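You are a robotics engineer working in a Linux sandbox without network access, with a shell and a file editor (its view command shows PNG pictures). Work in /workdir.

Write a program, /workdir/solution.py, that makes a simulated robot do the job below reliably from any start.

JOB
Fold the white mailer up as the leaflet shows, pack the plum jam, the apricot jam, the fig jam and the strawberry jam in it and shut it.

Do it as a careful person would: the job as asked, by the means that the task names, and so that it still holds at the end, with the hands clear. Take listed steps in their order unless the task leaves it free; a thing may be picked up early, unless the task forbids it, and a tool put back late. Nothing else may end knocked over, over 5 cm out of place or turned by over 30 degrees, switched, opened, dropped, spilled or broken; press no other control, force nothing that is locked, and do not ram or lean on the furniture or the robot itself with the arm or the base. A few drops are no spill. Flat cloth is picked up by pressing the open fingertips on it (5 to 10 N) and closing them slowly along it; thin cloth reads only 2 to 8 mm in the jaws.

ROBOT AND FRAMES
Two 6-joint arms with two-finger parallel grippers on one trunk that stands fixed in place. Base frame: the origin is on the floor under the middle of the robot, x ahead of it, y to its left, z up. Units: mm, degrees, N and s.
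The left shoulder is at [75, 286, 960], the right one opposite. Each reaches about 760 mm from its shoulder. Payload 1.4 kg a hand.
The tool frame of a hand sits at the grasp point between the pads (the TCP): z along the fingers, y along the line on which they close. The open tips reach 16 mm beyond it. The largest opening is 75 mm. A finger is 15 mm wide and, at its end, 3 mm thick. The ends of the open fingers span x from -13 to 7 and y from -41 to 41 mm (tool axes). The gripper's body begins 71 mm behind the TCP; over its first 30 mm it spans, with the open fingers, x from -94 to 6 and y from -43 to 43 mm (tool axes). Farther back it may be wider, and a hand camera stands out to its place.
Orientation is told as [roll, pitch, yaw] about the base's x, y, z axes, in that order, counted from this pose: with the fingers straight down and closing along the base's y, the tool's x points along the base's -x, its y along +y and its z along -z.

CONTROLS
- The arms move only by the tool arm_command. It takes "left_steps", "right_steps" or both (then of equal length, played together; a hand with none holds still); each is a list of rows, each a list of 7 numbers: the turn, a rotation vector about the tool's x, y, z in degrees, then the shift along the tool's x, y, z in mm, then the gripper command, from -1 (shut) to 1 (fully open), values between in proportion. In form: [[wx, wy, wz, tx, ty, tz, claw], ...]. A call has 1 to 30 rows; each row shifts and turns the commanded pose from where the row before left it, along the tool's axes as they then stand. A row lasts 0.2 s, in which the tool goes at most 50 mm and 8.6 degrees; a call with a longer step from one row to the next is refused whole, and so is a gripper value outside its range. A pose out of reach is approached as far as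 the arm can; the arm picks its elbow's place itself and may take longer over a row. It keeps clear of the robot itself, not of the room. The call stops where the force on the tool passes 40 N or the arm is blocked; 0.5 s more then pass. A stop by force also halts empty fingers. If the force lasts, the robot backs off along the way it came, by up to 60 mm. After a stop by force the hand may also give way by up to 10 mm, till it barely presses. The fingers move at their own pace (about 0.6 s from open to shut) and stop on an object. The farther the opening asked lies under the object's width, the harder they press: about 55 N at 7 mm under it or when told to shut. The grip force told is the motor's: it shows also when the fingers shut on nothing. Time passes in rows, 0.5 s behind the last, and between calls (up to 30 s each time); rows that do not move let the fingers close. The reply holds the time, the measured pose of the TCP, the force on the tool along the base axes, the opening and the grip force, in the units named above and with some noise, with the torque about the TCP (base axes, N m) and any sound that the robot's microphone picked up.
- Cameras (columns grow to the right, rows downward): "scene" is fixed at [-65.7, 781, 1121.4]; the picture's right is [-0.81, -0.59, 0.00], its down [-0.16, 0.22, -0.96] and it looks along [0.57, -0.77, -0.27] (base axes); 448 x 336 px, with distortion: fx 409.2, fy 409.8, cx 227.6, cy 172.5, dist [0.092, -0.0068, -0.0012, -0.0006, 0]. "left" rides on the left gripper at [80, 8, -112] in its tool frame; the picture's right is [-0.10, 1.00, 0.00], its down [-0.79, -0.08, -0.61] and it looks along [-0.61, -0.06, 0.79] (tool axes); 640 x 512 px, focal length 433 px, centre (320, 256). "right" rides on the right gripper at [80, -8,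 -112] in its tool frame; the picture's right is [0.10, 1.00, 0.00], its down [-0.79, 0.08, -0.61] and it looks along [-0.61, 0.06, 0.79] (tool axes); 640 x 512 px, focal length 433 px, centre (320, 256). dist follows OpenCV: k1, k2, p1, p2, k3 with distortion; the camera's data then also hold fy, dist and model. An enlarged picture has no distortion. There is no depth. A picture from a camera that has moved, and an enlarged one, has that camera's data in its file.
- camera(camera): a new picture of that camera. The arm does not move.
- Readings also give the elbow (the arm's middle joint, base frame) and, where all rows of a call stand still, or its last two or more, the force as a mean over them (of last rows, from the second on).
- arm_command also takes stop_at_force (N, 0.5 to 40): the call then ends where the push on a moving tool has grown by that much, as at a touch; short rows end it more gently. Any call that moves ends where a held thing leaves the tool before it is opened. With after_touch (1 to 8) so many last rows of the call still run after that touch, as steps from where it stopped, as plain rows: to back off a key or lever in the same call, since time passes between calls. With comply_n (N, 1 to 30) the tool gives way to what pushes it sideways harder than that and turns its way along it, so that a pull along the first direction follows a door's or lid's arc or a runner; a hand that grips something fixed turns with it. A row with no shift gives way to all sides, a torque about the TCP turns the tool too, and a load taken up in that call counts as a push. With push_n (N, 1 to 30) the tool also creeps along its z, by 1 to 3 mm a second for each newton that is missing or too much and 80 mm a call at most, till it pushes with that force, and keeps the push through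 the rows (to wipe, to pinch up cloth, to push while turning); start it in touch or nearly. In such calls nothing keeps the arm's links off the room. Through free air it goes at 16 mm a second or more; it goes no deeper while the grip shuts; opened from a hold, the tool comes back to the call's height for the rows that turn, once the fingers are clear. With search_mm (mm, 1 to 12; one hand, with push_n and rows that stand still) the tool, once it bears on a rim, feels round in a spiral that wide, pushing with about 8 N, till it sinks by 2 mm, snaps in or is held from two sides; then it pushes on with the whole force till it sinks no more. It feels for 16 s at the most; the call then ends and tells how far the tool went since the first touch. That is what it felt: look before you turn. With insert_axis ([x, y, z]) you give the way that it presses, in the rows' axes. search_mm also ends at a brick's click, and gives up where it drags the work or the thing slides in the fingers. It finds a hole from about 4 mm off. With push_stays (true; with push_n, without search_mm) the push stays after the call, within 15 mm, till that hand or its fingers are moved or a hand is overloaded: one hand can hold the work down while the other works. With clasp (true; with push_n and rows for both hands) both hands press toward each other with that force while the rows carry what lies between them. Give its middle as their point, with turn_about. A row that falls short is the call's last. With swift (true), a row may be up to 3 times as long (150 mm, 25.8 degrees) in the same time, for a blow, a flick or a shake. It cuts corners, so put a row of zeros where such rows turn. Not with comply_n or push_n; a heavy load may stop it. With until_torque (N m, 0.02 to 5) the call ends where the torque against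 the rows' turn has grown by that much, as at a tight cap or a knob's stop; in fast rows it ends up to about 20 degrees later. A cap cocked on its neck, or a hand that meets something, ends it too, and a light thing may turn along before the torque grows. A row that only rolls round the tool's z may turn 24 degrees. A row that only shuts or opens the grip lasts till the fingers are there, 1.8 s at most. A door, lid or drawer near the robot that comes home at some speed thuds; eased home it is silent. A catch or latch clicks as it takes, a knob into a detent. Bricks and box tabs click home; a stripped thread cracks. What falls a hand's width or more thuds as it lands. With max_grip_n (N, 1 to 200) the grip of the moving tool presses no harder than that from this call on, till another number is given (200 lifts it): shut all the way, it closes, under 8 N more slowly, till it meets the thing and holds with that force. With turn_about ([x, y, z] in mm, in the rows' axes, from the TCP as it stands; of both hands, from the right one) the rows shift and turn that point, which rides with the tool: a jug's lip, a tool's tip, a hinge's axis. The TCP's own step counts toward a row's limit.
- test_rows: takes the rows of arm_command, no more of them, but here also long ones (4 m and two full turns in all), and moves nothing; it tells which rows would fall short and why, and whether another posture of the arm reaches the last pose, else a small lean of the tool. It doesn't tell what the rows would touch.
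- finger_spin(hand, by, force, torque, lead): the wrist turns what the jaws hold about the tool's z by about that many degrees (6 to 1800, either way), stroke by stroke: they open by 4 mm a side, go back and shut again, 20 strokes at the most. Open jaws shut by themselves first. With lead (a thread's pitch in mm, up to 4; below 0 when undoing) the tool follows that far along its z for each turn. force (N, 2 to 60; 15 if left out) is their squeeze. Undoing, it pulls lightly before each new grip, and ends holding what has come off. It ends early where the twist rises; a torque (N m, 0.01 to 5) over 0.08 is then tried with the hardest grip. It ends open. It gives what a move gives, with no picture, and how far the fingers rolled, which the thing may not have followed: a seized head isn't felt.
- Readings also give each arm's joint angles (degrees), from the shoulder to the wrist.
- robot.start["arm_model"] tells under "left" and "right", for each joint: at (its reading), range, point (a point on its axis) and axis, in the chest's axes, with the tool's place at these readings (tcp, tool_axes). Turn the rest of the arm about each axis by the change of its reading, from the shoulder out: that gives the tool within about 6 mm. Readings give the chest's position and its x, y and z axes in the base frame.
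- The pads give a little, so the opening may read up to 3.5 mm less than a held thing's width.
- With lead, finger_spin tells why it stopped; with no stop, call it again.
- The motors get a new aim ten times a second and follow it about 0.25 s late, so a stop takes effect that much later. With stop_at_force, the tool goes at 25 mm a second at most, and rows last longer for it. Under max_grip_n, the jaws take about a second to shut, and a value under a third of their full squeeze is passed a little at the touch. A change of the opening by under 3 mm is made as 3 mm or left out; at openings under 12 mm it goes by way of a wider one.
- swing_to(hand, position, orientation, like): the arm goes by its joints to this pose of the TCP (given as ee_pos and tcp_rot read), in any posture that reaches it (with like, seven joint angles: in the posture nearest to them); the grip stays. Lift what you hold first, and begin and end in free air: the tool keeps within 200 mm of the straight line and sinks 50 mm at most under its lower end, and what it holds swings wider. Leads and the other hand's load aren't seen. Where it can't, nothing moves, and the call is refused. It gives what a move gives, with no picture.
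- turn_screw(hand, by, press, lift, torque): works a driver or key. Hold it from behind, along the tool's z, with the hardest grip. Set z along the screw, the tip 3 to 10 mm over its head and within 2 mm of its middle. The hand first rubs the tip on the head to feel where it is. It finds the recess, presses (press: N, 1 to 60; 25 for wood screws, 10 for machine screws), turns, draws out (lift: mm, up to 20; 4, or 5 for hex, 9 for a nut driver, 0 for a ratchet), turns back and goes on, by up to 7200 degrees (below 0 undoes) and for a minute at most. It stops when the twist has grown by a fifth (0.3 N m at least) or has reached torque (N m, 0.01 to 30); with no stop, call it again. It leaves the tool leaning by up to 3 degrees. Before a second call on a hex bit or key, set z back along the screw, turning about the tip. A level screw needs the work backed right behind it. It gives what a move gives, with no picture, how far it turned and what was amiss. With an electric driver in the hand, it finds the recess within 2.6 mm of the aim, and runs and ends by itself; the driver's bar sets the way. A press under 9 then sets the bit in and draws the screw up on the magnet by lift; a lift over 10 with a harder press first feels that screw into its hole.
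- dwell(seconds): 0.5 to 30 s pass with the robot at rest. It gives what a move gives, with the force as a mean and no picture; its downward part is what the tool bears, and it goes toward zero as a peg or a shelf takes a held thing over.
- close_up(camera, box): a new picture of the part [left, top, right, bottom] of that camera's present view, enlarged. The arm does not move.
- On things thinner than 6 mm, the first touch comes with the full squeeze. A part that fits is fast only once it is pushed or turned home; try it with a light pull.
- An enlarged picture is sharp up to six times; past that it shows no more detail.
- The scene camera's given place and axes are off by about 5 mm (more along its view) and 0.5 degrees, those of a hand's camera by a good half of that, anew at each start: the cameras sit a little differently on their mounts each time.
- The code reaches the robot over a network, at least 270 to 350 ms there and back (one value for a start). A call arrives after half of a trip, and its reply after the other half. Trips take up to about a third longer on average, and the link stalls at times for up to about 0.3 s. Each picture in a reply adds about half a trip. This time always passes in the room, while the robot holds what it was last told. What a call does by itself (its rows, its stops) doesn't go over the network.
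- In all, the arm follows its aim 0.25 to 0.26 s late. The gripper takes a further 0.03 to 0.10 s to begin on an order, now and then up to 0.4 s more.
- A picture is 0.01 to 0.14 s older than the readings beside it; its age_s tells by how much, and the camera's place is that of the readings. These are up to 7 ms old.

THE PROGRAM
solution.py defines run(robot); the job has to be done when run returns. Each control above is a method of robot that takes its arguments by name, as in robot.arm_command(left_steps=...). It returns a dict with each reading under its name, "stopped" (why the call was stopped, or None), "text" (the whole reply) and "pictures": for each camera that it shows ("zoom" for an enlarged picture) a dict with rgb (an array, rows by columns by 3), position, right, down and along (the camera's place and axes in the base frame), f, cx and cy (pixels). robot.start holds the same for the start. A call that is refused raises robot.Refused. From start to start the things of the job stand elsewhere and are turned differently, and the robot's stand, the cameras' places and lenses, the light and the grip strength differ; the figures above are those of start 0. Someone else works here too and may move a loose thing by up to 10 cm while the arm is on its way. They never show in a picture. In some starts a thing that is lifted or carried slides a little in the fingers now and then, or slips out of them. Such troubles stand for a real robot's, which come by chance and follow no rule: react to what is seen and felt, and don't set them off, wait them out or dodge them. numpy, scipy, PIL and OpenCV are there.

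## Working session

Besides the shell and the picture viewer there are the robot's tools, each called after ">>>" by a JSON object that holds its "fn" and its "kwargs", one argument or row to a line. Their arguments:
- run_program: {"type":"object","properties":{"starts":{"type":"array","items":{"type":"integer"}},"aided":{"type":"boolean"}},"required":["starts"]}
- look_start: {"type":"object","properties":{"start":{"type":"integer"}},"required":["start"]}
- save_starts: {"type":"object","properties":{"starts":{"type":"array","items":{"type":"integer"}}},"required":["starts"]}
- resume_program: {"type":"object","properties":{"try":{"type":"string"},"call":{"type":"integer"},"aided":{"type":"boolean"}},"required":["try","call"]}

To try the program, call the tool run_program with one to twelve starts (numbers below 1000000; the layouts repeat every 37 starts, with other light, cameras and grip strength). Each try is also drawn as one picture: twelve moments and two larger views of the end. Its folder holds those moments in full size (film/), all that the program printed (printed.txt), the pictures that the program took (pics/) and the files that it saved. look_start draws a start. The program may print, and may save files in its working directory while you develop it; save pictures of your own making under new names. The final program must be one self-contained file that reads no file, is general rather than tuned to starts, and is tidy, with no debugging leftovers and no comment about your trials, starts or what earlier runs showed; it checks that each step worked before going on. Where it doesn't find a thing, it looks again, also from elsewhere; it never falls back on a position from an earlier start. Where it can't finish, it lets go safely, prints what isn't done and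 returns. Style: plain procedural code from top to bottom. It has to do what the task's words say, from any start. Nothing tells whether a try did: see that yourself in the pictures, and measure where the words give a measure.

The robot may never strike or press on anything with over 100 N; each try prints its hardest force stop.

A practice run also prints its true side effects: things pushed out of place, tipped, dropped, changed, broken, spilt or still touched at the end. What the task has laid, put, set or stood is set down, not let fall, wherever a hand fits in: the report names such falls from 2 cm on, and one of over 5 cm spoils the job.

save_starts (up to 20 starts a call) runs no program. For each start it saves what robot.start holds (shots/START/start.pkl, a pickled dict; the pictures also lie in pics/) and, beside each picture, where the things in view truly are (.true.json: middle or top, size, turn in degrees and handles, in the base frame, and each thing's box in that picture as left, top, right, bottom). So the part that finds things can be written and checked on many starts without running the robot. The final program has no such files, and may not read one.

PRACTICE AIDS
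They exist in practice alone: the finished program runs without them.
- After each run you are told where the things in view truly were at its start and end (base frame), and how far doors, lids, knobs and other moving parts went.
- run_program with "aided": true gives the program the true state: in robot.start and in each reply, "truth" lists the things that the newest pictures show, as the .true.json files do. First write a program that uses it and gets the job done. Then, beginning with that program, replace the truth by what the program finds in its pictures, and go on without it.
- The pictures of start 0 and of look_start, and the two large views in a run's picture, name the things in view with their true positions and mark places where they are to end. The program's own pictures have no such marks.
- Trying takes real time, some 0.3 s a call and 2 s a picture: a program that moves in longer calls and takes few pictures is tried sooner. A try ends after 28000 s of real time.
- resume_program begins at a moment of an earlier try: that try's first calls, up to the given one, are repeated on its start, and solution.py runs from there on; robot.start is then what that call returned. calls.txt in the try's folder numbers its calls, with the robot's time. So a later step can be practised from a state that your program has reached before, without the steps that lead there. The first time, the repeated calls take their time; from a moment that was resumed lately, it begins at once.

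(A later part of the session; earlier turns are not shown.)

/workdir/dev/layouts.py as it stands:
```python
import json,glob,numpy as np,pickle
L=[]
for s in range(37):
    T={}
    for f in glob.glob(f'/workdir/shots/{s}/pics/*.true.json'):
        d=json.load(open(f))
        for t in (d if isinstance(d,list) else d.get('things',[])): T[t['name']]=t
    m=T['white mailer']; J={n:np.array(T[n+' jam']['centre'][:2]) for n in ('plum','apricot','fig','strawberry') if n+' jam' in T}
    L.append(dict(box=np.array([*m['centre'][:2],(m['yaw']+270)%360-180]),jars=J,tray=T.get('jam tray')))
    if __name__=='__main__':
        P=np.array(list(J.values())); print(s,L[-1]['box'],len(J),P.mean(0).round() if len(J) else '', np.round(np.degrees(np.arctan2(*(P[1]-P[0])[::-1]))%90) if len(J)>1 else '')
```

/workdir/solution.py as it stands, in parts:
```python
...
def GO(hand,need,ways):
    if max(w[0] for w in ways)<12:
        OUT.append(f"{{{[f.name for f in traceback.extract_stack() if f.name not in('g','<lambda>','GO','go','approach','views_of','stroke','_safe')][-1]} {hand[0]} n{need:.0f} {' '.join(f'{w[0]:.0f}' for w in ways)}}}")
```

```bash
cd /workdir; sed -i 's/    if max(w\[0\] for w in ways)<12:/    if max(w[0] for w in ways)<need:/' solution.py
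(python3 dev/dry.py $(seq 0 4 36) > /tmp/d0.txt 2>&1 &); python3 dev/dry.py $(seq 3 4 35) > /tmp/d1.txt 2>&1; sleep 15; cat /tmp/d0.txt /tmp/d1.txt | sort -n | sed 's/>[s0-9,-]* //g' | cut -c1-330
```

```text
0 e236 f681 t964 cpu14 lid:10
3 e286 f769 t968 cpu12 lid:10
4 e336 f781 t988 cpu12 lid:9 {shut_lid l n20 -3 -3 -2 12}
7 e236 f687 t969 cpu45 lid:10 {shut_lid l n20 -3 -3 -1 12}
8 e336 f791 t998 cpu12 lid:9 {shut_lid l n20 -3 -3 -2 12}
11 e286 f743 t968 cpu13 lid:10
12 e186 f645 t974 cpu10 lid:10
15 e236 f752 t957 cpu10 lid:10
16 e336 f781 t989 cpu13 lid:9 {shut_lid l n20 -3 -3 -2 12}
19 e236 f681 t974 cpu10 lid:10
20 e336 f781 t973 cpu13 lid:9 {shut_lid l n20 -3 -3 -2 12}
23 e286 f731 t962 cpu11 lid:10
24 e236 f681 t949 cpu11 lid:10
27 e336 f781 t1035 cpu28 [push_tray r thing-9] PUSH-21 [fold_ear r thing-3] roll_or:4 {park r n20 6 16 -2} lid:10 {shut_lid l n20 -5 -5 -4 12}
28 e336 f781 t973 cpu11 lid:9 {shut_lid l n20 -3 -3 -2 12}
31 e336 f781 t965 cpu11 lid:9 {shut_lid l n20 -3 -3 -2 12}
32 e336 f781 t1006 cpu14 lid:9 {shut_lid l n20 -3 -3 -2 12}
35 e286 f731 t956 cpu14 lid:10
36 e286 f747 t965 cpu9 lid:10
```

```bash
cd /workdir; cat src/*.py > solution.py; python3 -m py_compile solution.py; awk 'length>130{print FILENAME": "FNR}' solution.py; python3 -m pyflakes solution.py 2>/dev/null; wc solution.py; cp -r src dev/src_110
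```

```text
  2256  14566 104536 solution.py
```

>>> {"fn": "run_program", "kwargs": {
  "starts": [257,258,259,260,261,262,263,264,265,266,267,268]
}}

```text
start 257: the program ran to its end; ended at 614 s after 220 calls; force stops 1, the hardest at 41 N; side effects: none; picture: runs/110_start257/film.png
truly, at the start (base frame, mm): white mailer middle [388.0, 149.0, 771.0], turned -86.0 degrees; plum jam middle [497.0, -108.0, 799.0], turned -120.0 degrees; white mailer inside top [392.0, 149.0, 773.0], turned -86.0 degrees; apricot jam middle [443.0, -167.0, 799.0], turned -144.0 degrees; fig jam middle [502.0, -221.0, 799.0], turned -120.0 degrees; strawberry jam middle [556.0, -162.0, 799.0], turned -144.0 degrees; white mailer front wall middle [300.0, 142.0, 771.0], turned to 0.0 degrees (shut 90.0, open 0.0); white mailer right front ear middle [309.0, 32.0, 771.0], turned to -0.0 degrees (shut 90.0, open 0.0); white mailer right outer wall middle [397.0, 29.0, 771.0], turned to -0.0 degrees (shut 90.0, open 0.0); white mailer left front ear middle [293.0, 252.0, 771.0], turned to -0.0 degrees (shut 90.0, open 0.0); white mailer right wall top middle [400.0, -6.0, 771.0], turned to 0.0 degrees (shut 90.0, open 0.0); white mailer left outer wall middle [379.0, 268.0, 771.0], turned to -0.0 degrees (shut 90.0, open 0.0); white mailer back wall middle [477.0, 155.0, 771.0], turned to -0.0 degrees (shut 90.0, open 0.0); white mailer right inner wall middle [402.0, -40.0, 771.0], turned to 0.0 degrees (shut 90.0, open 0.0); white mailer right back ear middle [484.0, 45.0, 771.0], turned to 0.0 degrees (shut 90.0, open 0.0); white mailer left wall top middle [377.0, 303.0, 771.0], turned to 0.0 degrees (shut 90.0, open 0.0)
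truly, at the end (base frame, mm): white mailer middle [347.0, 208.0, 772.0], turned -8.0 degrees; plum jam middle [497.0, -108.0, 799.0], turned -120.0 degrees; white mailer inside top [348.0, 212.0, 773.0], turned -8.0 degrees; apricot jam middle [443.0, -167.0, 799.0], turned -144.0 degrees; fig jam middle [502.0, -221.0, 799.0], turned -120.0 degrees; strawberry jam middle [556.0, -162.0, 799.0], turned -144.0 degrees; white mailer left back ear middle [250.0, 310.0, 772.0], turned to 0.2 degrees (shut 90.0, open 0.0); white mailer left outer wall middle [228.0, 225.0, 771.0], turned to -1.6 degrees (shut 90.0, open 0.0); white mailer left wall top middle [194.0, 229.0, 770.0], turned to -0.3 degrees (shut 90.0, open 0.0); white mailer left inner wall middle [161.0, 234.0, 778.0], turned to 17.0 degrees (shut 90.0, open 0.0); white mailer left front ear middle [227.0, 145.0, 793.0], turned to 0.0 degrees (shut 90.0, open 0.0); white mailer left lid wing middle [295.0, 394.0, 795.0], turned to 89.3 degrees (shut 90.0, open 0.0); white mailer back wall middle [359.0, 296.0, 772.0], turned to -0.5 degrees (shut 90.0, open 0.0); white mailer front wall middle [336.0, 129.0, 794.0], turned to 45.8 degrees (shut 90.0, open 0.0); white mailer lid middle [372.0, 383.0, 772.0], turned to -0.1 degrees (shut 90.0, open 0.0); white mailer right lid wing middle [446.0, 373.0, 795.0], turned to 93.4 degrees (shut 90.0, open 0.0)
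truly, parts that move: white mailer front wall turns from 90 (shut) to 0 (open) degrees: 0 at the start, 0 to 119.5 on the way, 45.8 at the end; white mailer right front ear turns from 90 (shut) to 0 (open) degrees: -0 at the start, -0.1 to 0.5 on the way, -0.1 at the end; white mailer right outer wall turns from 90 (shut) to 0 (open) degrees: -0 at the start, -0.1 to 0.3 on the way, 0 at the end; white mailer left front ear turns from 90 (shut) to 0 (open) degrees: -0 at the start, -0 to -0 on the way, 0 at the end; white mailer right wall top turns from 90 (shut) to 0 (open) degrees: 0 at the start, 0 to 3.6 on the way, 0 at the end; white mailer left outer wall turns from 90 (shut) to 0 (open) degrees: -0 at the start, -2 to 0.1 on the way, -1.6 at the end; white mailer back wall turns from 90 (shut) to 0 (open) degrees: -0 at the start, -1.2 to 0.2 on the way, -0.5 at the end; white mailer right inner wall turns from 90 (shut) to 0 (open) degrees: 0 at the start, 0 to 47.4 on the way, 19.1 at the end
Stopped because the front wall does not stay up. Not done: folding the mailer up, packing the jars, shutting the lid.

start 258: the program ran to its end; ended at 1317 s after 486 calls; force stops 0; side effects: none; picture: runs/110_start258/film.png
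truly, at the start (base frame, mm): white mailer middle [433.0, 240.0, 771.0], turned -105.0 degrees; plum jam middle [481.0, -200.0, 799.0], turned -70.0 degrees; white mailer inside top [437.0, 239.0, 773.0], turned -105.0 degrees; apricot jam middle [492.0, -279.0, 799.0], turned -94.0 degrees; fig jam middle [571.0, -268.0, 799.0], turned -70.0 degrees; strawberry jam middle [560.0, -189.0, 799.0], turned -94.0 degrees; white mailer right front ear middle [320.0, 155.0, 771.0], turned to -0.0 degrees (shut 90.0, open 0.0); white mailer right inner wall middle [385.0, 57.0, 771.0], turned to 0.0 degrees (shut 90.0, open 0.0); white mailer right wall top middle [394.0, 90.0, 771.0], turned to 0.0 degrees (shut 90.0, open 0.0); white mailer right outer wall middle [403.0, 124.0, 771.0], turned to -0.0 degrees (shut 90.0, open 0.0); white mailer front wall middle [347.0, 263.0, 771.0], turned to 0.0 degrees (shut 90.0, open 0.0); white mailer right back ear middle [490.0, 111.0, 771.0], turned to 0.0 degrees (shut 90.0, open 0.0); white mailer back wall middle [519.0, 218.0, 771.0], turned to -0.0 degrees (shut 90.0, open 0.0); white mailer left front ear middle [376.0, 369.0, 771.0], turned to -0.0 degrees (shut 90.0, open 0.0); white mailer right lid wing middle [579.0, 99.0, 771.0], turned to 0.0 degrees (shut 90.0, open 0.0); jam tray middle [526.0, -234.0, 776.0], turned -82.0 degrees
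truly, at the end (base frame, mm): white mailer middle [390.0, 102.0, 771.0], turned -37.0 degrees; white mailer left wall top middle [322.0, 154.0, 835.0], turned to 88.7 degrees (shut 90.0, open 0.0); white mailer left lid wing middle [328.0, 149.0, 812.0], turned to 89.0 degrees (shut 90.0, open 0.0); white mailer lid middle [390.0, 103.0, 835.0], turned to 88.5 degrees (shut 90.0, open 0.0); white mailer left outer wall middle [320.0, 156.0, 803.0], turned to 89.6 degrees (shut 90.0, open 0.0); white mailer back wall middle [425.0, 148.0, 803.0], turned to 90.9 degrees (shut 90.0, open 0.0); white mailer tuck flap middle [357.0, 59.0, 808.0], turned to 91.1 degrees (shut 90.0, open 0.0); white mailer front wall middle [355.0, 56.0, 803.0], turned to 89.3 degrees (shut 90.0, open 0.0); white mailer right wall top middle [458.0, 51.0, 834.0], turned to 91.1 degrees (shut 90.0, open 0.0); white mailer right inner wall middle [455.0, 53.0, 803.0], turned to 88.2 degrees (shut 90.0, open 0.0); white mailer right outer wall middle [461.0, 49.0, 803.0], turned to 89.6 degrees (shut 90.0, open 0.0); jam tray middle [526.0, -234.0, 776.0], turned -82.0 degrees
truly, parts that move: white mailer right front ear turns from 90 (shut) to 0 (open) degrees: -0 at the start, -52.8 to 166.1 on the way, 89.5 at the end; white mailer right inner wall turns from 90 (shut) to 0 (open) degrees: 0 at the start, 0 to 131 on the way, 88.2 at the end; white mailer right wall top turns from 90 (shut) to 0 (open) degrees: 0 at the start, -0.4 to 92.5 on the way, 91.1 at the end; white mailer right outer wall turns from 90 (shut) to 0 (open) degrees: -0 at the start, -0.1 to 90.4 on the way, 89.6 at the end; white mailer front wall turns from 90 (shut) to 0 (open) degrees: 0 at the start, 0 to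 155.8 on the way, 89.3 at the end; white mailer right back ear turns from 90 (shut) to 0 (open) degrees: 0 at the start, -77.3 to 172 on the way, 89.5 at the end; white mailer back wall turns from 90 (shut) to 0 (open) degrees: -0 at the start, -0.2 to 161 on the way, 90.9 at the end; white mailer left front ear turns from 90 (shut) to 0 (open) degrees: -0 at the start, -52.8 to 166 on the way, 89.5 at the end

start 259: the program ran to its end; ended at 1303 s after 494 calls; force stops 1, the hardest at 53 N; side effects: none; picture: runs/110_start259/film.png
truly, at the start (base frame, mm): white mailer middle [382.0, 237.0, 771.0], turned -131.0 degrees; plum jam middle [530.0, -301.0, 799.0], turned 123.0 degrees; white mailer inside top [386.0, 234.0, 773.0], turned -131.0 degrees; apricot jam middle [502.0, -226.0, 799.0], turned 99.0 degrees; fig jam middle [427.0, -255.0, 799.0], turned 123.0 degrees; strawberry jam middle [456.0, -330.0, 799.0], turned 99.0 degrees; white mailer right inner wall middle [259.0, 93.0, 771.0], turned to 0.0 degrees (shut 90.0, open 0.0); white mailer right wall top middle [282.0, 119.0, 771.0], turned to -0.0 degrees (shut 90.0, open 0.0); white mailer right outer wall middle [304.0, 146.0, 771.0], turned to -0.0 degrees (shut 90.0, open 0.0); white mailer right back ear middle [377.0, 96.0, 771.0], turned to -0.0 degrees (shut 90.0, open 0.0); white mailer right front ear middle [244.0, 210.0, 771.0], turned to -0.0 degrees (shut 90.0, open 0.0); white mailer right lid wing middle [451.0, 46.0, 771.0], turned to 0.0 degrees (shut 90.0, open 0.0); white mailer back wall middle [450.0, 179.0, 771.0], turned to -0.0 degrees (shut 90.0, open 0.0); white mailer front wall middle [315.0, 295.0, 771.0], turned to 0.0 degrees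 (shut 90.0, open 0.0); white mailer lid middle [516.0, 122.0, 771.0], turned to 0.0 degrees (shut 90.0, open 0.0); white mailer left back ear middle [521.0, 264.0, 771.0], turned to 0.0 degrees (shut 90.0, open 0.0)
truly, at the end (base frame, mm): white mailer left wall top middle [355.0, 149.0, 835.0], turned to 89.4 degrees (shut 90.0, open 0.0); white mailer left lid wing middle [361.0, 145.0, 809.0], turned to 89.1 degrees (shut 90.0, open 0.0); white mailer lid middle [422.0, 96.0, 833.0], turned to 90.9 degrees (shut 90.0, open 0.0); white mailer left outer wall middle [352.0, 151.0, 803.0], turned to 89.6 degrees (shut 90.0, open 0.0); white mailer back wall middle [457.0, 140.0, 803.0], turned to 90.9 degrees (shut 90.0, open 0.0); white mailer tuck flap middle [387.0, 53.0, 803.0], turned to 88.7 degrees (shut 90.0, open 0.0); white mailer front wall middle [385.0, 50.0, 803.0], turned to 89.4 degrees (shut 90.0, open 0.0); white mailer right wall top middle [488.0, 43.0, 835.0], turned to 89.2 degrees (shut 90.0, open 0.0); white mailer right lid wing middle [482.0, 48.0, 809.0], turned to 90.0 degrees (shut 90.0, open 0.0); white mailer right inner wall middle [485.0, 45.0, 804.0], turned to 90.2 degrees (shut 90.0, open 0.0); white mailer right outer wall middle [490.0, 40.0, 803.0], turned to 89.6 degrees (shut 90.0, open 0.0); jam tray middle [479.0, -278.0, 776.0], turned 111.0 degrees; mailer leaflet middle [816.0, 140.0, 903.0], turned -85.0 degrees
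truly, parts that move: white mailer right inner wall turns from 90 (shut) to 0 (open) degrees: 0 at the start, 0 to 122.6 on the way, 90.2 at the end; white mailer right wall top turns from 90 (shut) to 0 (open) degrees: -0 at the start, -0.1 to 90.8 on the way, 89.2 at the end; white mailer right outer wall turns from 90 (shut) to 0 (open) degrees: -0 at the start, -0.1 to 91.5 on the way, 89.6 at the end; white mailer right back ear turns from 90 (shut) to 0 (open) degrees: -0 at the start, -76.6 to 172 on the way, 89.5 at the end; white mailer right front ear turns from 90 (shut) to 0 (open) degrees: -0 at the start, -60.9 to 167.3 on the way, 89.5 at the end; white mailer right lid wing turns from 90 (shut) to 0 (open) degrees: 0 at the start, 0 to 166 on the way, 90 at the end; white mailer back wall turns from 90 (shut) to 0 (open) degrees: -0 at the start, -0.1 to 160.8 on the way, 90.9 at the end; white mailer front wall turns from 90 (shut) to 0 (open) degrees: 0 at the start, 0 to 158.4 on the way, 89.4 at the end

start 260: the program ran to its end; ended at 1257 s after 470 calls; force stops 0; side effects: none; picture: runs/110_start260/film.png
truly, at the start (base frame, mm): white mailer middle [315.0, 119.0, 771.0], turned -90.0 degrees; plum jam middle [465.0, -314.0, 799.0], turned -174.0 degrees; white mailer inside top [319.0, 119.0, 773.0], turned -90.0 degrees; apricot jam middle [386.0, -305.0, 799.0], turned 162.0 degrees; fig jam middle [377.0, -385.0, 799.0], turned -174.0 degrees; strawberry jam middle [457.0, -393.0, 799.0], turned 162.0 degrees; white mailer right outer wall middle [315.0, -1.0, 771.0], turned to -0.0 degrees (shut 90.0, open 0.0); white mailer right front ear middle [227.0, 9.0, 771.0], turned to -0.0 degrees (shut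 90.0, open 0.0); white mailer right wall top middle [315.0, -36.0, 771.0], turned to -0.0 degrees (shut 90.0, open 0.0); white mailer right inner wall middle [315.0, -70.0, 771.0], turned to 0.0 degrees (shut 90.0, open 0.0); white mailer front wall middle [226.0, 119.0, 771.0], turned to 0.0 degrees (shut 90.0, open 0.0); white mailer right back ear middle [402.0, 9.0, 771.0], turned to -0.0 degrees (shut 90.0, open 0.0); white mailer back wall middle [404.0, 119.0, 771.0], turned to -0.0 degrees (shut 90.0, open 0.0); white mailer right lid wing middle [492.0, 19.0, 771.0], turned to 0.0 degrees (shut 90.0, open 0.0); white mailer left front ear middle [227.0, 230.0, 771.0], turned to -0.0 degrees (shut 90.0, open 0.0); white mailer left outer wall middle [315.0, 239.0, 771.0], turned to -0.0 degrees (shut 90.0, open 0.0)
truly, at the end (base frame, mm): white mailer left wall top middle [334.0, 156.0, 835.0], turned to 88.6 degrees (shut 90.0, open 0.0); white mailer left lid wing middle [340.0, 151.0, 809.0], turned to 89.1 degrees (shut 90.0, open 0.0); white mailer lid middle [399.0, 100.0, 832.0], turned to 91.5 degrees (shut 90.0, open 0.0); white mailer left outer wall middle [331.0, 158.0, 803.0], turned to 89.6 degrees (shut 90.0, open 0.0); white mailer back wall middle [435.0, 143.0, 803.0], turned to 90.9 degrees (shut 90.0, open 0.0); white mailer tuck flap middle [362.0, 59.0, 802.0], turned to 88.1 degrees (shut 90.0, open 0.0); white mailer front wall middle [360.0, 56.0, 803.0], turned to 89.3 degrees (shut 90.0, open 0.0); white mailer right wall top middle [463.0, 44.0, 834.0], turned to 90.5 degrees (shut 90.0, open 0.0); white mailer right inner wall middle [460.0, 47.0, 803.0], turned to 88.9 degrees (shut 90.0, open 0.0); white mailer right outer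 wall middle [465.0, 42.0, 803.0], turned to 89.6 degrees (shut 90.0, open 0.0); jam tray middle [421.0, -349.0, 776.0], turned 174.0 degrees; mailer leaflet middle [740.0, 46.0, 903.0], turned -98.0 degrees
truly, parts that move: white mailer right outer wall turns from 90 (shut) to 0 (open) degrees: -0 at the start, -0.1 to 90.4 on the way, 89.6 at the end; white mailer right front ear turns from 90 (shut) to 0 (open) degrees: -0 at the start, -51 to 167.5 on the way, 89.5 at the end; white mailer right wall top turns from 90 (shut) to 0 (open) degrees: -0 at the start, -0.3 to 92 on the way, 90.5 at the end; white mailer right inner wall turns from 90 (shut) to 0 (open) degrees: 0 at the start, 0 to 131.9 on the way, 88.9 at the end; white mailer front wall turns from 90 (shut) to 0 (open) degrees: 0 at the start, 0 to 155.4 on the way, 89.3 at the end; white mailer right back ear turns from 90 (shut) to 0 (open) degrees: -0 at the start, -77.2 to 172 on the way, 89.5 at the end; white mailer back wall turns from 90 (shut) to 0 (open) degrees: -0 at the start, -0.1 to 161 on the way, 90.9 at the end; white mailer right lid wing turns from 90 (shut) to 0 (open) degrees: 0 at the start, 0 to 166.8 on the way, 90.9 at the end

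start 261: the program ran to its end; ended at 1350 s after 524 calls; force stops 0; side effects: none; picture: runs/110_start261/film.png
truly, at the start (base frame, mm): white mailer middle [453.0, 226.0, 771.0], turned -94.0 degrees; plum jam middle [527.0, -218.0, 799.0], turned 12.0 degrees; white mailer inside top [457.0, 226.0, 773.0], turned -94.0 degrees; apricot jam middle [607.0, -218.0, 799.0], turned -12.0 degrees; fig jam middle [607.0, -138.0, 799.0], turned 12.0 degrees; strawberry jam middle [527.0, -138.0, 799.0], turned -12.0 degrees; white mailer right front ear middle [358.0, 122.0, 771.0], turned to -0.0 degrees (shut 90.0, open 0.0); white mailer right outer wall middle [445.0, 106.0, 771.0], turned to -0.0 degrees (shut 90.0, open 0.0); white mailer right wall top middle [443.0, 71.0, 771.0], turned to 0.0 degrees (shut 90.0, open 0.0); white mailer front wall middle [365.0, 232.0, 771.0], turned to 0.0 degrees (shut 90.0, open 0.0); white mailer right inner wall middle [440.0, 37.0, 771.0], turned to 0.0 degrees (shut 90.0, open 0.0); white mailer right back ear middle [533.0, 110.0, 771.0], turned to -0.0 degrees (shut 90.0, open 0.0); white mailer left front ear middle [373.0, 342.0, 771.0], turned to -0.0 degrees (shut 90.0, open 0.0); white mailer back wall middle [542.0, 220.0, 771.0], turned to -0.0 degrees (shut 90.0, open 0.0); white mailer left outer wall middle [461.0, 345.0, 771.0], turned to -0.0 degrees (shut 90.0, open 0.0); white mailer right lid wing middle [623.0, 114.0, 771.0], turned to 0.0 degrees (shut 90.0, open 0.0)
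truly, at the end (base frame, mm): white mailer left wall top middle [329.0, 156.0, 834.0], turned to 90.5 degrees (shut 90.0, open 0.0); white mailer left lid wing middle [335.0, 152.0, 809.0], turned to 89.0 degrees (shut 90.0, open 0.0); white mailer lid middle [397.0, 105.0, 832.0], turned to 91.2 degrees (shut 90.0, open 0.0); white mailer left outer wall middle [326.0, 158.0, 803.0], turned to 89.6 degrees (shut 90.0, open 0.0); white mailer back wall middle [431.0, 150.0, 803.0], turned to 90.9 degrees (shut 90.0, open 0.0); white mailer tuck flap middle [364.0, 61.0, 802.0], turned to 88.4 degrees (shut 90.0, open 0.0); white mailer front wall middle [362.0, 58.0, 803.0], turned to 89.3 degrees (shut 90.0, open 0.0); white mailer right wall top middle [465.0, 53.0, 835.0], turned to 89.8 degrees (shut 90.0, open 0.0); white mailer right lid wing middle [459.0, 59.0, 809.0], turned to 90.3 degrees (shut 90.0, open 0.0); white mailer right inner wall middle [462.0, 55.0, 804.0], turned to 89.5 degrees (shut 90.0, open 0.0); white mailer right outer wall middle [467.0, 51.0, 803.0], turned to 89.6 degrees (shut 90.0, open 0.0)
truly, parts that move: white mailer right front ear turns from 90 (shut) to 0 (open) degrees: -0 at the start, -55.5 to 166.7 on the way, 89.5 at the end; white mailer right outer wall turns from 90 (shut) to 0 (open) degrees: -0 at the start, -0.2 to 90.5 on the way, 89.6 at the end; white mailer right wall top turns from 90 (shut) to 0 (open) degrees: 0 at the start, 0 to 91.4 on the way, 89.8 at the end; white mailer front wall turns from 90 (shut) to 0 (open) degrees: 0 at the start, 0 to 156.7 on the way, 89.3 at the end; white mailer right inner wall turns from 90 (shut) to 0 (open) degrees: 0 at the start, 0 to 128 on the way, 89.5 at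 the end; white mailer right back ear turns from 90 (shut) to 0 (open) degrees: -0 at the start, -77 to 170.3 on the way, 89.5 at the end; white mailer left front ear turns from 90 (shut) to 0 (open) degrees: -0 at the start, -55.5 to 166.3 on the way, 89.5 at the end; white mailer back wall turns from 90 (shut) to 0 (open) degrees: -0 at the start, -0.2 to 160.9 on the way, 90.9 at the end

start 262: the program ran to its end; ended at 1212 s after 465 calls; force stops 0; side effects: none; picture: runs/110_start262/film.png
truly, at the start (base frame, mm): white mailer middle [463.0, 234.0, 771.0], turned -116.0 degrees; plum jam middle [458.0, -146.0, 799.0], turned -77.0 degrees; white mailer inside top [466.0, 232.0, 773.0], turned -116.0 degrees; apricot jam middle [459.0, -226.0, 799.0], turned -101.0 degrees; fig jam middle [539.0, -225.0, 799.0], turned -77.0 degrees; strawberry jam middle [538.0, -145.0, 799.0], turned -101.0 degrees; white mailer right front ear middle [335.0, 173.0, 771.0], turned to -0.0 degrees (shut 90.0, open 0.0); white mailer right wall top middle [394.0, 95.0, 771.0], turned to 0.0 degrees (shut 90.0, open 0.0); white mailer right outer wall middle [410.0, 126.0, 771.0], turned to -0.0 degrees (shut 90.0, open 0.0); white mailer right inner wall middle [379.0, 64.0, 771.0], turned to 0.0 degrees (shut 90.0, open 0.0); white mailer front wall middle [383.0, 273.0, 771.0], turned to 0.0 degrees (shut 90.0, open 0.0); white mailer right back ear middle [493.0, 96.0, 771.0], turned to 0.0 degrees (shut 90.0, open 0.0); white mailer back wall middle [543.0, 194.0, 771.0], turned to -0.0 degrees (shut 90.0, open 0.0); white mailer left front ear middle [433.0, 371.0, 771.0], turned to -0.0 degrees (shut 90.0, open 0.0); white mailer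 left outer wall middle [516.0, 341.0, 771.0], turned to -0.0 degrees (shut 90.0, open 0.0); white mailer right lid wing middle [577.0, 65.0, 771.0], turned to 0.0 degrees (shut 90.0, open 0.0)
truly, at the end (base frame, mm): white mailer left wall top middle [339.0, 157.0, 835.0], turned to 89.5 degrees (shut 90.0, open 0.0); white mailer left lid wing middle [346.0, 153.0, 809.0], turned to 89.1 degrees (shut 90.0, open 0.0); white mailer lid middle [404.0, 102.0, 832.0], turned to 91.5 degrees (shut 90.0, open 0.0); white mailer left outer wall middle [337.0, 159.0, 803.0], turned to 89.6 degrees (shut 90.0, open 0.0); white mailer back wall middle [441.0, 144.0, 803.0], turned to 90.9 degrees (shut 90.0, open 0.0); white mailer tuck flap middle [368.0, 60.0, 802.0], turned to 88.1 degrees (shut 90.0, open 0.0); white mailer front wall middle [366.0, 57.0, 803.0], turned to 89.3 degrees (shut 90.0, open 0.0); white mailer right wall top middle [468.0, 45.0, 834.0], turned to 91.3 degrees (shut 90.0, open 0.0); white mailer right inner wall middle [465.0, 48.0, 803.0], turned to 88.0 degrees (shut 90.0, open 0.0); white mailer right outer wall middle [470.0, 43.0, 803.0], turned to 89.6 degrees (shut 90.0, open 0.0); jam tray middle [498.0, -185.0, 776.0], turned -89.0 degrees
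truly, parts that move: white mailer right front ear turns from 90 (shut) to 0 (open) degrees: -0 at the start, -56.8 to 167.4 on the way, 89.5 at the end; white mailer right wall top turns from 90 (shut) to 0 (open) degrees: 0 at the start, -0.6 to 92.9 on the way, 91.3 at the end; white mailer right outer wall turns from 90 (shut) to 0 (open) degrees: -0 at the start, -0.1 to 90.4 on the way, 89.6 at the end; white mailer right inner wall turns from 90 (shut) to 0 (open) degrees: 0 at the start, 0 to 130.3 on the way, 88 at the end; white mailer front wall turns from 90 (shut) to 0 (open) degrees: 0 at the start, 0 to 157 on the way, 89.3 at the end; white mailer right back ear turns from 90 (shut) to 0 (open) degrees: 0 at the start, -76.8 to 172 on the way, 89.5 at the end; white mailer back wall turns from 90 (shut) to 0 (open) degrees: -0 at the start, -0.3 to 160.8 on the way, 90.9 at the end; white mailer left front ear turns from 90 (shut) to 0 (open) degrees: -0 at the start, -56.8 to 166.4 on the way, 89.5 at the end

start 263: the program ran to its end; ended at 1303 s after 478 calls; force stops 0; side effects: none; picture: runs/110_start263/film.png
truly, at the start (base frame, mm): white mailer middle [437.0, 175.0, 771.0], turned -82.0 degrees; plum jam middle [591.0, -141.0, 799.0], turned -127.0 degrees; white mailer inside top [441.0, 175.0, 773.0], turned -82.0 degrees; apricot jam middle [530.0, -194.0, 799.0], turned -151.0 degrees; fig jam middle [583.0, -254.0, 799.0], turned -127.0 degrees; strawberry jam middle [643.0, -201.0, 799.0], turned -151.0 degrees; white mailer right front ear middle [366.0, 52.0, 771.0], turned to -0.0 degrees (shut 90.0, open 0.0); white mailer front wall middle [349.0, 162.0, 771.0], turned to 0.0 degrees (shut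 90.0, open 0.0); white mailer right outer wall middle [454.0, 56.0, 771.0], turned to -0.0 degrees (shut 90.0, open 0.0); white mailer right wall top middle [459.0, 21.0, 771.0], turned to 0.0 degrees (shut 90.0, open 0.0); white mailer left front ear middle [334.0, 271.0, 771.0], turned to -0.0 degrees (shut 90.0, open 0.0); white mailer right inner wall middle [465.0, -12.0, 771.0], turned to 0.0 degrees (shut 90.0, open 0.0); white mailer left outer wall middle [419.0, 293.0, 771.0], turned to -0.0 degrees (shut 90.0, open 0.0); white mailer right back ear middle [540.0, 78.0, 771.0], turned to 0.0 degrees (shut 90.0, open 0.0); white mailer back wall middle [525.0, 188.0, 771.0], turned to -0.0 degrees (shut 90.0, open 0.0); white mailer left wall top middle [414.0, 328.0, 771.0], turned to 0.0 degrees (shut 90.0, open 0.0)
truly, at the end (base frame, mm): white mailer left wall top middle [379.0, 144.0, 835.0], turned to 88.8 degrees (shut 90.0, open 0.0); white mailer left lid wing middle [386.0, 140.0, 809.0], turned to 89.1 degrees (shut 90.0, open 0.0); white mailer lid middle [445.0, 90.0, 832.0], turned to 91.5 degrees (shut 90.0, open 0.0); white mailer left outer wall middle [376.0, 146.0, 803.0], turned to 89.6 degrees (shut 90.0, open 0.0); white mailer back wall middle [481.0, 134.0, 803.0], turned to 90.9 degrees (shut 90.0, open 0.0); white mailer tuck flap middle [410.0, 47.0, 802.0], turned to 88.1 degrees (shut 90.0, open 0.0); white mailer front wall middle [408.0, 45.0, 803.0], turned to 89.3 degrees (shut 90.0, open 0.0); white mailer right wall top middle [511.0, 36.0, 834.0], turned to 90.9 degrees (shut 90.0, open 0.0); white mailer right lid wing middle [505.0, 42.0, 809.0], turned to 90.2 degrees (shut 90.0, open 0.0); white mailer right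 inner wall middle [508.0, 38.0, 803.0], turned to 88.5 degrees (shut 90.0, open 0.0); white mailer right outer wall middle [513.0, 34.0, 803.0], turned to 89.6 degrees (shut 90.0, open 0.0); jam tray middle [587.0, -197.0, 776.0], turned -139.0 degrees
truly, parts that move: white mailer right front ear turns from 90 (shut) to 0 (open) degrees: -0 at the start, -52.9 to 165.4 on the way, 89.5 at the end; white mailer front wall turns from 90 (shut) to 0 (open) degrees: 0 at the start, 0 to 155.7 on the way, 89.3 at the end; white mailer right outer wall turns from 90 (shut) to 0 (open) degrees: -0 at the start, -0.2 to 90.4 on the way, 89.6 at the end; white mailer right wall top turns from 90 (shut) to 0 (open) degrees: 0 at the start, -0.1 to 92.3 on the way, 90.9 at the end; white mailer left front ear turns from 90 (shut) to 0 (open) degrees: -0 at the start, -52.9 to 162.2 on the way, 89.5 at the end; white mailer right inner wall turns from 90 (shut) to 0 (open) degrees: 0 at the start, 0 to 111.4 on the way, 88.5 at the end; white mailer left outer wall turns from 90 (shut) to 0 (open) degrees: -0 at the start, -0.9 to 90.1 on the way, 89.6 at the end; white mailer right back ear turns from 90 (shut) to 0 (open) degrees: 0 at the start, -39.9 to 168.9 on the way, 89.5 at the end

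start 264: the program ran to its end; ended at 1327 s after 516 calls; force stops 0; side effects: none; picture: runs/110_start264/film.png
truly, at the start (base frame, mm): white mailer middle [453.0, 264.0, 771.0], turned -88.0 degrees; plum jam middle [400.0, -58.0, 799.0], turned -105.0 degrees; white mailer inside top [457.0, 264.0, 773.0], turned -88.0 degrees; apricot jam middle [364.0, -130.0, 799.0], turned -129.0 degrees; fig jam middle [436.0, -166.0, 799.0], turned -105.0 degrees; strawberry jam middle [472.0, -94.0, 799.0], turned -129.0 degrees; white mailer right front ear middle [370.0, 150.0, 771.0], turned to -0.0 degrees (shut 90.0, open 0.0); white mailer front wall middle [364.0, 260.0, 771.0], turned to 0.0 degrees (shut 90.0, open 0.0); white mailer right outer wall middle [458.0, 144.0, 771.0], turned to -0.0 degrees (shut 90.0, open 0.0); white mailer right wall top middle [459.0, 109.0, 771.0], turned to 0.0 degrees (shut 90.0, open 0.0); white mailer right inner wall middle [461.0, 75.0, 771.0], turned to 0.0 degrees (shut 90.0, open 0.0); white mailer left front ear middle [361.0, 371.0, 771.0], turned to -0.0 degrees (shut 90.0, open 0.0); white mailer right back ear middle [545.0, 157.0, 771.0], turned to -0.0 degrees (shut 90.0, open 0.0); white mailer back wall middle [542.0, 267.0, 771.0], turned to -0.0 degrees (shut 90.0, open 0.0); white mailer left outer wall middle [448.0, 384.0, 771.0], turned to -0.0 degrees (shut 90.0, open 0.0); jam tray middle [418.0, -112.0, 776.0], turned -117.0 degrees
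truly, at the end (base frame, mm): white mailer left wall top middle [351.0, 167.0, 835.0], turned to 89.1 degrees (shut 90.0, open 0.0); white mailer left lid wing middle [358.0, 163.0, 809.0], turned to 89.1 degrees (shut 90.0, open 0.0); white mailer lid middle [419.0, 115.0, 832.0], turned to 91.5 degrees (shut 90.0, open 0.0); white mailer left outer wall middle [348.0, 169.0, 803.0], turned to 89.6 degrees (shut 90.0, open 0.0); white mailer back wall middle [453.0, 160.0, 803.0], turned to 90.9 degrees (shut 90.0, open 0.0); white mailer tuck flap middle [385.0, 72.0, 802.0], turned to 88.1 degrees (shut 90.0, open 0.0); white mailer front wall middle [383.0, 69.0, 803.0], turned to 89.3 degrees (shut 90.0, open 0.0); white mailer right wall top middle [486.0, 63.0, 835.0], turned to 88.5 degrees (shut 90.0, open 0.0); white mailer right inner wall middle [483.0, 65.0, 804.0], turned to 90.8 degrees (shut 90.0, open 0.0); white mailer right outer wall middle [488.0, 61.0, 803.0], turned to 89.6 degrees (shut 90.0, open 0.0); jam tray middle [418.0, -112.0, 776.0], turned -117.0 degrees
truly, parts that move: white mailer right front ear turns from 90 (shut) to 0 (open) degrees: -0 at the start, -60.1 to 167.6 on the way, 89.5 at the end; white mailer front wall turns from 90 (shut) to 0 (open) degrees: 0 at the start, 0 to 157.9 on the way, 89.3 at the end; white mailer right outer wall turns from 90 (shut) to 0 (open) degrees: -0 at the start, -0.1 to 90.5 on the way, 89.6 at the end; white mailer right wall top turns from 90 (shut) to 0 (open) degrees: 0 at the start, 0 to 90.5 on the way, 88.5 at the end; white mailer right inner wall turns from 90 (shut) to 0 (open) degrees: 0 at the start, 0 to 134.7 on the way, 90.8 at the end; white mailer left front ear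 turns from 90 (shut) to 0 (open) degrees: -0 at the start, -60.1 to 167.2 on the way, 89.5 at the end; white mailer right back ear turns from 90 (shut) to 0 (open) degrees: -0 at the start, -77.8 to 172 on the way, 89.5 at the end; white mailer back wall turns from 90 (shut) to 0 (open) degrees: -0 at the start, -0.2 to 161.2 on the way, 90.9 at the end

start 265: the program ran to its end; ended at 1358 s after 526 calls; force stops 1, the hardest at 42 N; side effects: none; picture: runs/110_start265/film.png
truly, at the start (base frame, mm): white mailer middle [449.0, 162.0, 771.0], turned -67.0 degrees; plum jam middle [523.0, -223.0, 799.0], turned 152.0 degrees; white mailer inside top [452.0, 163.0, 773.0], turned -67.0 degrees; apricot jam middle [462.0, -172.0, 799.0], turned 128.0 degrees; fig jam middle [410.0, -233.0, 799.0], turned 152.0 degrees; strawberry jam middle [471.0, -284.0, 799.0], turned 128.0 degrees; white mailer front wall middle [367.0, 127.0, 771.0], turned to 0.0 degrees (shut 90.0, open 0.0); white mailer right front ear middle [411.0, 26.0, 771.0], turned to -0.0 degrees (shut 90.0, open 0.0); white mailer left front ear middle [325.0, 229.0, 771.0], turned to -0.0 degrees (shut 90.0, open 0.0); white mailer right outer wall middle [496.0, 51.0, 771.0], turned to -0.0 degrees (shut 90.0, open 0.0); white mailer right wall top middle [509.0, 19.0, 771.0], turned to -0.0 degrees (shut 90.0, open 0.0); white mailer left outer wall middle [402.0, 272.0, 771.0], turned to -0.0 degrees (shut 90.0, open 0.0); white mailer right inner wall middle [523.0, -13.0, 771.0], turned to -0.0 degrees (shut 90.0, open 0.0); white mailer left wall top middle [388.0, 304.0, 771.0], turned to 0.0 degrees (shut 90.0, open 0.0); white mailer left inner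 wall middle [375.0, 336.0, 771.0], turned to 0.0 degrees (shut 90.0, open 0.0); white mailer back wall middle [531.0, 196.0, 771.0], turned to -0.0 degrees (shut 90.0, open 0.0)
truly, at the end (base frame, mm): white mailer left wall top middle [340.0, 176.0, 835.0], turned to 89.7 degrees (shut 90.0, open 0.0); white mailer left lid wing middle [347.0, 172.0, 809.0], turned to 89.1 degrees (shut 90.0, open 0.0); white mailer lid middle [408.0, 124.0, 832.0], turned to 91.5 degrees (shut 90.0, open 0.0); white mailer left outer wall middle [338.0, 178.0, 803.0], turned to 89.6 degrees (shut 90.0, open 0.0); white mailer back wall middle [443.0, 169.0, 803.0], turned to 90.9 degrees (shut 90.0, open 0.0); white mailer tuck flap middle [374.0, 80.0, 802.0], turned to 88.1 degrees (shut 90.0, open 0.0); white mailer front wall middle [372.0, 78.0, 803.0], turned to 89.4 degrees (shut 90.0, open 0.0); white mailer right wall top middle [475.0, 72.0, 835.0], turned to 89.7 degrees (shut 90.0, open 0.0); white mailer right inner wall middle [472.0, 74.0, 804.0], turned to 89.6 degrees (shut 90.0, open 0.0); white mailer right outer wall middle [478.0, 69.0, 803.0], turned to 89.6 degrees (shut 90.0, open 0.0); jam tray middle [467.0, -228.0, 776.0], turned 140.0 degrees
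truly, parts that move: white mailer front wall turns from 90 (shut) to 0 (open) degrees: 0 at the start, 0 to 158 on the way, 89.4 at the end; white mailer right front ear turns from 90 (shut) to 0 (open) degrees: -0 at the start, -59.9 to 167.9 on the way, 89.5 at the end; white mailer left front ear turns from 90 (shut) to 0 (open) degrees: -0 at the start, -59.9 to 166.1 on the way, 89.5 at the end; white mailer right outer wall turns from 90 (shut) to 0 (open) degrees: -0 at the start, -0.1 to 90.4 on the way, 89.6 at the end; white mailer right wall top turns from 90 (shut) to 0 (open) degrees: -0 at the start, -0.3 to 91 on the way, 89.7 at the end; white mailer left outer wall turns from 90 (shut) to 0 (open) degrees: -0 at the start, -0.3 to 90.4 on the way, 89.6 at the end; white mailer right inner wall turns from 90 (shut) to 0 (open) degrees: -0 at the start, -0 to 132.2 on the way, 89.6 at the end; white mailer left wall top turns from 90 (shut) to 0 (open) degrees: 0 at the start, -0.7 to 98.1 on the way, 89.7 at the end

start 266: the program ran to its end; ended at 1480 s after 537 calls; force stops 0; side effects: none; picture: runs/110_start266/film.png
truly, at the start (base frame, mm): white mailer middle [376.0, 319.0, 771.0], turned -111.0 degrees; plum jam middle [455.0, -19.0, 799.0], turned -107.0 degrees; white mailer inside top [380.0, 317.0, 773.0], turned -111.0 degrees; apricot jam middle [416.0, -89.0, 799.0], turned -131.0 degrees; fig jam middle [486.0, -128.0, 799.0], turned -107.0 degrees; strawberry jam middle [525.0, -58.0, 799.0], turned -131.0 degrees; white mailer right outer wall middle [333.0, 207.0, 771.0], turned to -0.0 degrees (shut 90.0, open 0.0); white mailer right wall top middle [320.0, 174.0, 771.0], turned to 0.0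 degrees (shut 90.0, open 0.0); white mailer right front ear middle [254.0, 247.0, 771.0], turned to -0.0 degrees (shut 90.0, open 0.0); white mailer right inner wall middle [308.0, 142.0, 771.0], turned to 0.0 degrees (shut 90.0, open 0.0); white mailer right back ear middle [418.0, 184.0, 771.0], turned to 0.0 degrees (shut 90.0, open 0.0); white mailer front wall middle [293.0, 350.0, 771.0], turned to 0.0 degrees (shut 90.0, open 0.0); white mailer back wall middle [459.0, 286.0, 771.0], turned to -0.0 degrees (shut 90.0, open 0.0); white mailer right lid wing middle [505.0, 161.0, 771.0], turned to 0.0 degrees (shut 90.0, open 0.0); white mailer lid middle [541.0, 255.0, 771.0], turned to 0.0 degrees (shut 90.0, open 0.0); white mailer left outer wall middle [419.0, 430.0, 771.0], turned to -0.0 degrees (shut 90.0, open 0.0)
truly, at the end (base frame, mm): white mailer left wall top middle [314.0, 192.0, 835.0], turned to 89.6 degrees (shut 90.0, open 0.0); white mailer left lid wing middle [321.0, 188.0, 809.0], turned to 89.1 degrees (shut 90.0, open 0.0); white mailer lid middle [381.0, 139.0, 832.0], turned to 91.5 degrees (shut 90.0, open 0.0); white mailer left outer wall middle [312.0, 195.0, 803.0], turned to 89.6 degrees (shut 90.0, open 0.0); white mailer back wall middle [416.0, 183.0, 803.0], turned to 90.9 degrees (shut 90.0, open 0.0); white mailer tuck flap middle [346.0, 96.0, 802.0], turned to 88.1 degrees (shut 90.0, open 0.0); white mailer front wall middle [344.0, 94.0, 803.0], turned to 89.4 degrees (shut 90.0, open 0.0); white mailer right wall top middle [446.0, 84.0, 834.0], turned to 90.6 degrees (shut 90.0, open 0.0); white mailer right lid wing middle [440.0, 91.0, 809.0], turned to 91.1 degrees (shut 90.0, open 0.0); white mailer right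 inner wall middle [443.0, 87.0, 803.0], turned to 88.8 degrees (shut 90.0, open 0.0); white mailer right outer wall middle [449.0, 82.0, 803.0], turned to 89.6 degrees (shut 90.0, open 0.0); jam tray middle [470.0, -82.0, 776.0], turned -117.0 degrees
truly, parts that move: white mailer right outer wall turns from 90 (shut) to 0 (open) degrees: -0 at the start, -0.2 to 90.4 on the way, 89.6 at the end; white mailer right wall top turns from 90 (shut) to 0 (open) degrees: 0 at the start, -0.2 to 91.9 on the way, 90.6 at the end; white mailer right front ear turns from 90 (shut) to 0 (open) degrees: -0 at the start, -51.1 to 172 on the way, 89.5 at the end; white mailer right inner wall turns from 90 (shut) to 0 (open) degrees: 0 at the start, 0 to 129.8 on the way, 88.8 at the end; white mailer right back ear turns from 90 (shut) to 0 (open) degrees: 0 at the start, -76.7 to 172 on the way, 89.5 at the end; white mailer front wall turns from 90 (shut) to 0 (open) degrees: 0 at the start, 0 to 155.5 on the way, 89.4 at the end; white mailer back wall turns from 90 (shut) to 0 (open) degrees: -0 at the start, -0.1 to 160.8 on the way, 90.9 at the end; white mailer right lid wing turns from 90 (shut) to 0 (open) degrees: 0 at the start, 0 to 168.1 on the way, 91.1 at the end

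start 267: the program ran to its end; ended at 1600 s after 606 calls; force stops 0; side effects: none; picture: runs/110_start267/film.png
truly, at the start (base frame, mm): white mailer middle [478.0, 158.0, 771.0], turned -91.0 degrees; plum jam middle [534.0, -306.0, 799.0], turned 113.0 degrees; white mailer inside top [482.0, 158.0, 773.0], turned -91.0 degrees; apricot jam middle [518.0, -227.0, 799.0], turned 89.0 degrees; fig jam middle [440.0, -243.0, 799.0], turned 113.0 degrees; strawberry jam middle [455.0, -321.0, 799.0], turned 89.0 degrees; white mailer right front ear middle [388.0, 49.0, 771.0], turned to -0.0 degrees (shut 90.0, open 0.0); white mailer front wall middle [389.0, 160.0, 771.0], turned to 0.0 degrees (shut 90.0, open 0.0); white mailer right outer wall middle [475.0, 38.0, 771.0], turned to -0.0 degrees (shut 90.0, open 0.0); white mailer right wall top middle [474.0, 3.0, 771.0], turned to 0.0 degrees (shut 90.0, open 0.0); white mailer right inner wall middle [473.0, -31.0, 771.0], turned to 0.0 degrees (shut 90.0, open 0.0); white mailer left front ear middle [392.0, 270.0, 771.0], turned to -0.0 degrees (shut 90.0, open 0.0); white mailer right back ear middle [563.0, 45.0, 771.0], turned to -0.0 degrees (shut 90.0, open 0.0); white mailer left outer wall middle [480.0, 278.0, 771.0], turned to -0.0 degrees (shut 90.0, open 0.0); white mailer back wall middle [567.0, 156.0, 771.0], turned to -0.0 degrees (shut 90.0, open 0.0); white mailer left wall top middle [481.0, 313.0, 771.0], turned to 0.0 degrees (shut 90.0, open 0.0)
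truly, at the end (base frame, mm): white mailer left wall top middle [407.0, 160.0, 835.0], turned to 87.2 degrees (shut 90.0, open 0.0); white mailer left lid wing middle [414.0, 156.0, 809.0], turned to 89.5 degrees (shut 90.0, open 0.0); white mailer lid middle [473.0, 107.0, 832.0], turned to 91.5 degrees (shut 90.0, open 0.0); white mailer left inner wall middle [410.0, 158.0, 804.0], turned to 92.1 degrees (shut 90.0, open 0.0); white mailer left outer wall middle [405.0, 163.0, 803.0], turned to 89.6 degrees (shut 90.0, open 0.0); white mailer back wall middle [509.0, 150.0, 803.0], turned to 90.9 degrees (shut 90.0, open 0.0); white mailer tuck flap middle [438.0, 64.0, 802.0], turned to 88.1 degrees (shut 90.0, open 0.0); white mailer front wall middle [436.0, 62.0, 803.0], turned to 89.4 degrees (shut 90.0, open 0.0); white mailer right wall top middle [539.0, 52.0, 835.0], turned to 86.1 degrees (shut 90.0, open 0.0); white mailer right inner wall middle [536.0, 55.0, 804.0], turned to 93.2 degrees (shut 90.0, open 0.0); white mailer right outer wall middle [541.0, 50.0, 803.0], turned to 89.6 degrees (shut 90.0, open 0.0); jam tray middle [487.0, -274.0, 776.0], turned 101.0 degrees
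truly, parts that move: white mailer right front ear turns from 90 (shut) to 0 (open) degrees: -0 at the start, -45 to 166.1 on the way, 89.5 at the end; white mailer front wall turns from 90 (shut) to 0 (open) degrees: 0 at the start, 0 to 153.7 on the way, 89.4 at the end; white mailer right outer wall turns from 90 (shut) to 0 (open) degrees: -0 at the start, -0.2 to 90.5 on the way, 89.6 at the end; white mailer right wall top turns from 90 (shut) to 0 (open) degrees: 0 at the start, -0.3 to 90.3 on the way, 86.1 at the end; white mailer right inner wall turns from 90 (shut) to 0 (open) degrees: 0 at the start, 0 to 132 on the way, 93.2 at the end; white mailer left front ear turns from 90 (shut) to 0 (open) degrees: -0 at the start, -45 to 163.6 on the way, 89.5 at the end; white mailer right back ear turns from 90 (shut) to 0 (open) degrees: -0 at the start, -40.2 to 167.7 on the way, 89.5 at the end; white mailer left outer wall turns from 90 (shut) to 0 (open) degrees: -0 at the start, -0.6 to 90.4 on the way, 89.6 at the end

start 268: the program ran to its end; ended at 1333 s after 495 calls; force stops 0; side effects: none; picture: runs/110_start268/film.png
truly, at the start (base frame, mm): white mailer middle [473.0, 316.0, 771.0], turned -74.0 degrees; plum jam middle [544.0, -131.0, 799.0], turned 47.0 degrees; white mailer inside top [477.0, 317.0, 773.0], turned -74.0 degrees; apricot jam middle [609.0, -85.0, 799.0], turned 23.0 degrees; fig jam middle [564.0, -20.0, 799.0], turned 47.0 degrees; strawberry jam middle [498.0, -65.0, 799.0], turned 23.0 degrees; white mailer right front ear middle [420.0, 185.0, 771.0], turned to -0.0 degrees (shut 90.0, open 0.0); white mailer front wall middle [388.0, 291.0, 771.0], turned to 0.0 degrees (shut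 90.0, open 0.0); white mailer right outer wall middle [507.0, 201.0, 771.0], turned to -0.0 degrees (shut 90.0, open 0.0); white mailer right wall top middle [517.0, 167.0, 771.0], turned to -0.0 degrees (shut 90.0, open 0.0); white mailer right inner wall middle [526.0, 134.0, 771.0], turned to 0.0 degrees (shut 90.0, open 0.0); white mailer left front ear middle [358.0, 397.0, 771.0], turned to -0.0 degrees (shut 90.0, open 0.0); white mailer right back ear middle [588.0, 235.0, 771.0], turned to -0.0 degrees (shut 90.0, open 0.0); white mailer left outer wall middle [439.0, 431.0, 771.0], turned to -0.0 degrees (shut 90.0, open 0.0); white mailer back wall middle [559.0, 341.0, 771.0], turned to -0.0 degrees (shut 90.0, open 0.0); white mailer left wall top middle [430.0, 464.0, 771.0], turned to -0.0 degrees (shut 90.0, open 0.0)
truly, at the end (base frame, mm): white mailer left wall top middle [359.0, 151.0, 835.0], turned to 88.4 degrees (shut 90.0, open 0.0); white mailer left lid wing middle [366.0, 146.0, 809.0], turned to 89.1 degrees (shut 90.0, open 0.0); white mailer lid middle [425.0, 96.0, 832.0], turned to 91.5 degrees (shut 90.0, open 0.0); white mailer left outer wall middle [357.0, 153.0, 803.0], turned to 89.6 degrees (shut 90.0, open 0.0); white mailer back wall middle [461.0, 139.0, 803.0], turned to 90.9 degrees (shut 90.0, open 0.0); white mailer tuck flap middle [389.0, 54.0, 802.0], turned to 88.1 degrees (shut 90.0, open 0.0); white mailer front wall middle [387.0, 51.0, 803.0], turned to 89.3 degrees (shut 90.0, open 0.0); white mailer right wall top middle [490.0, 41.0, 835.0], turned to 89.7 degrees (shut 90.0, open 0.0); white mailer right inner wall middle [487.0, 44.0, 804.0], turned to 89.7 degrees (shut 90.0, open 0.0); white mailer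 right outer wall middle [492.0, 39.0, 803.0], turned to 89.6 degrees (shut 90.0, open 0.0); jam tray middle [554.0, -75.0, 776.0], turned 35.0 degrees
truly, parts that move: white mailer right front ear turns from 90 (shut) to 0 (open) degrees: -0 at the start, -63.5 to 167.4 on the way, 89.5 at the end; white mailer front wall turns from 90 (shut) to 0 (open) degrees: 0 at the start, 0 to 159 on the way, 89.3 at the end; white mailer right outer wall turns from 90 (shut) to 0 (open) degrees: -0 at the start, -0.1 to 90.4 on the way, 89.6 at the end; white mailer right wall top turns from 90 (shut) to 0 (open) degrees: -0 at the start, -0.3 to 91.2 on the way, 89.7 at the end; white mailer right inner wall turns from 90 (shut) to 0 (open) degrees: 0 at the start, 0 to 130.5 on the way, 89.7 at the end; white mailer left front ear turns from 90 (shut) to 0 (open) degrees: -0 at the start, -63.5 to 164.3 on the way, 89.5 at the end; white mailer right back ear turns from 90 (shut) to 0 (open) degrees: -0 at the start, -76.5 to 172 on the way, 89.5 at the end; white mailer left outer wall turns from 90 (shut) to 0 (open) degrees: -0 at the start, -0.2 to 90.4 on the way, 89.6 at the end
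```

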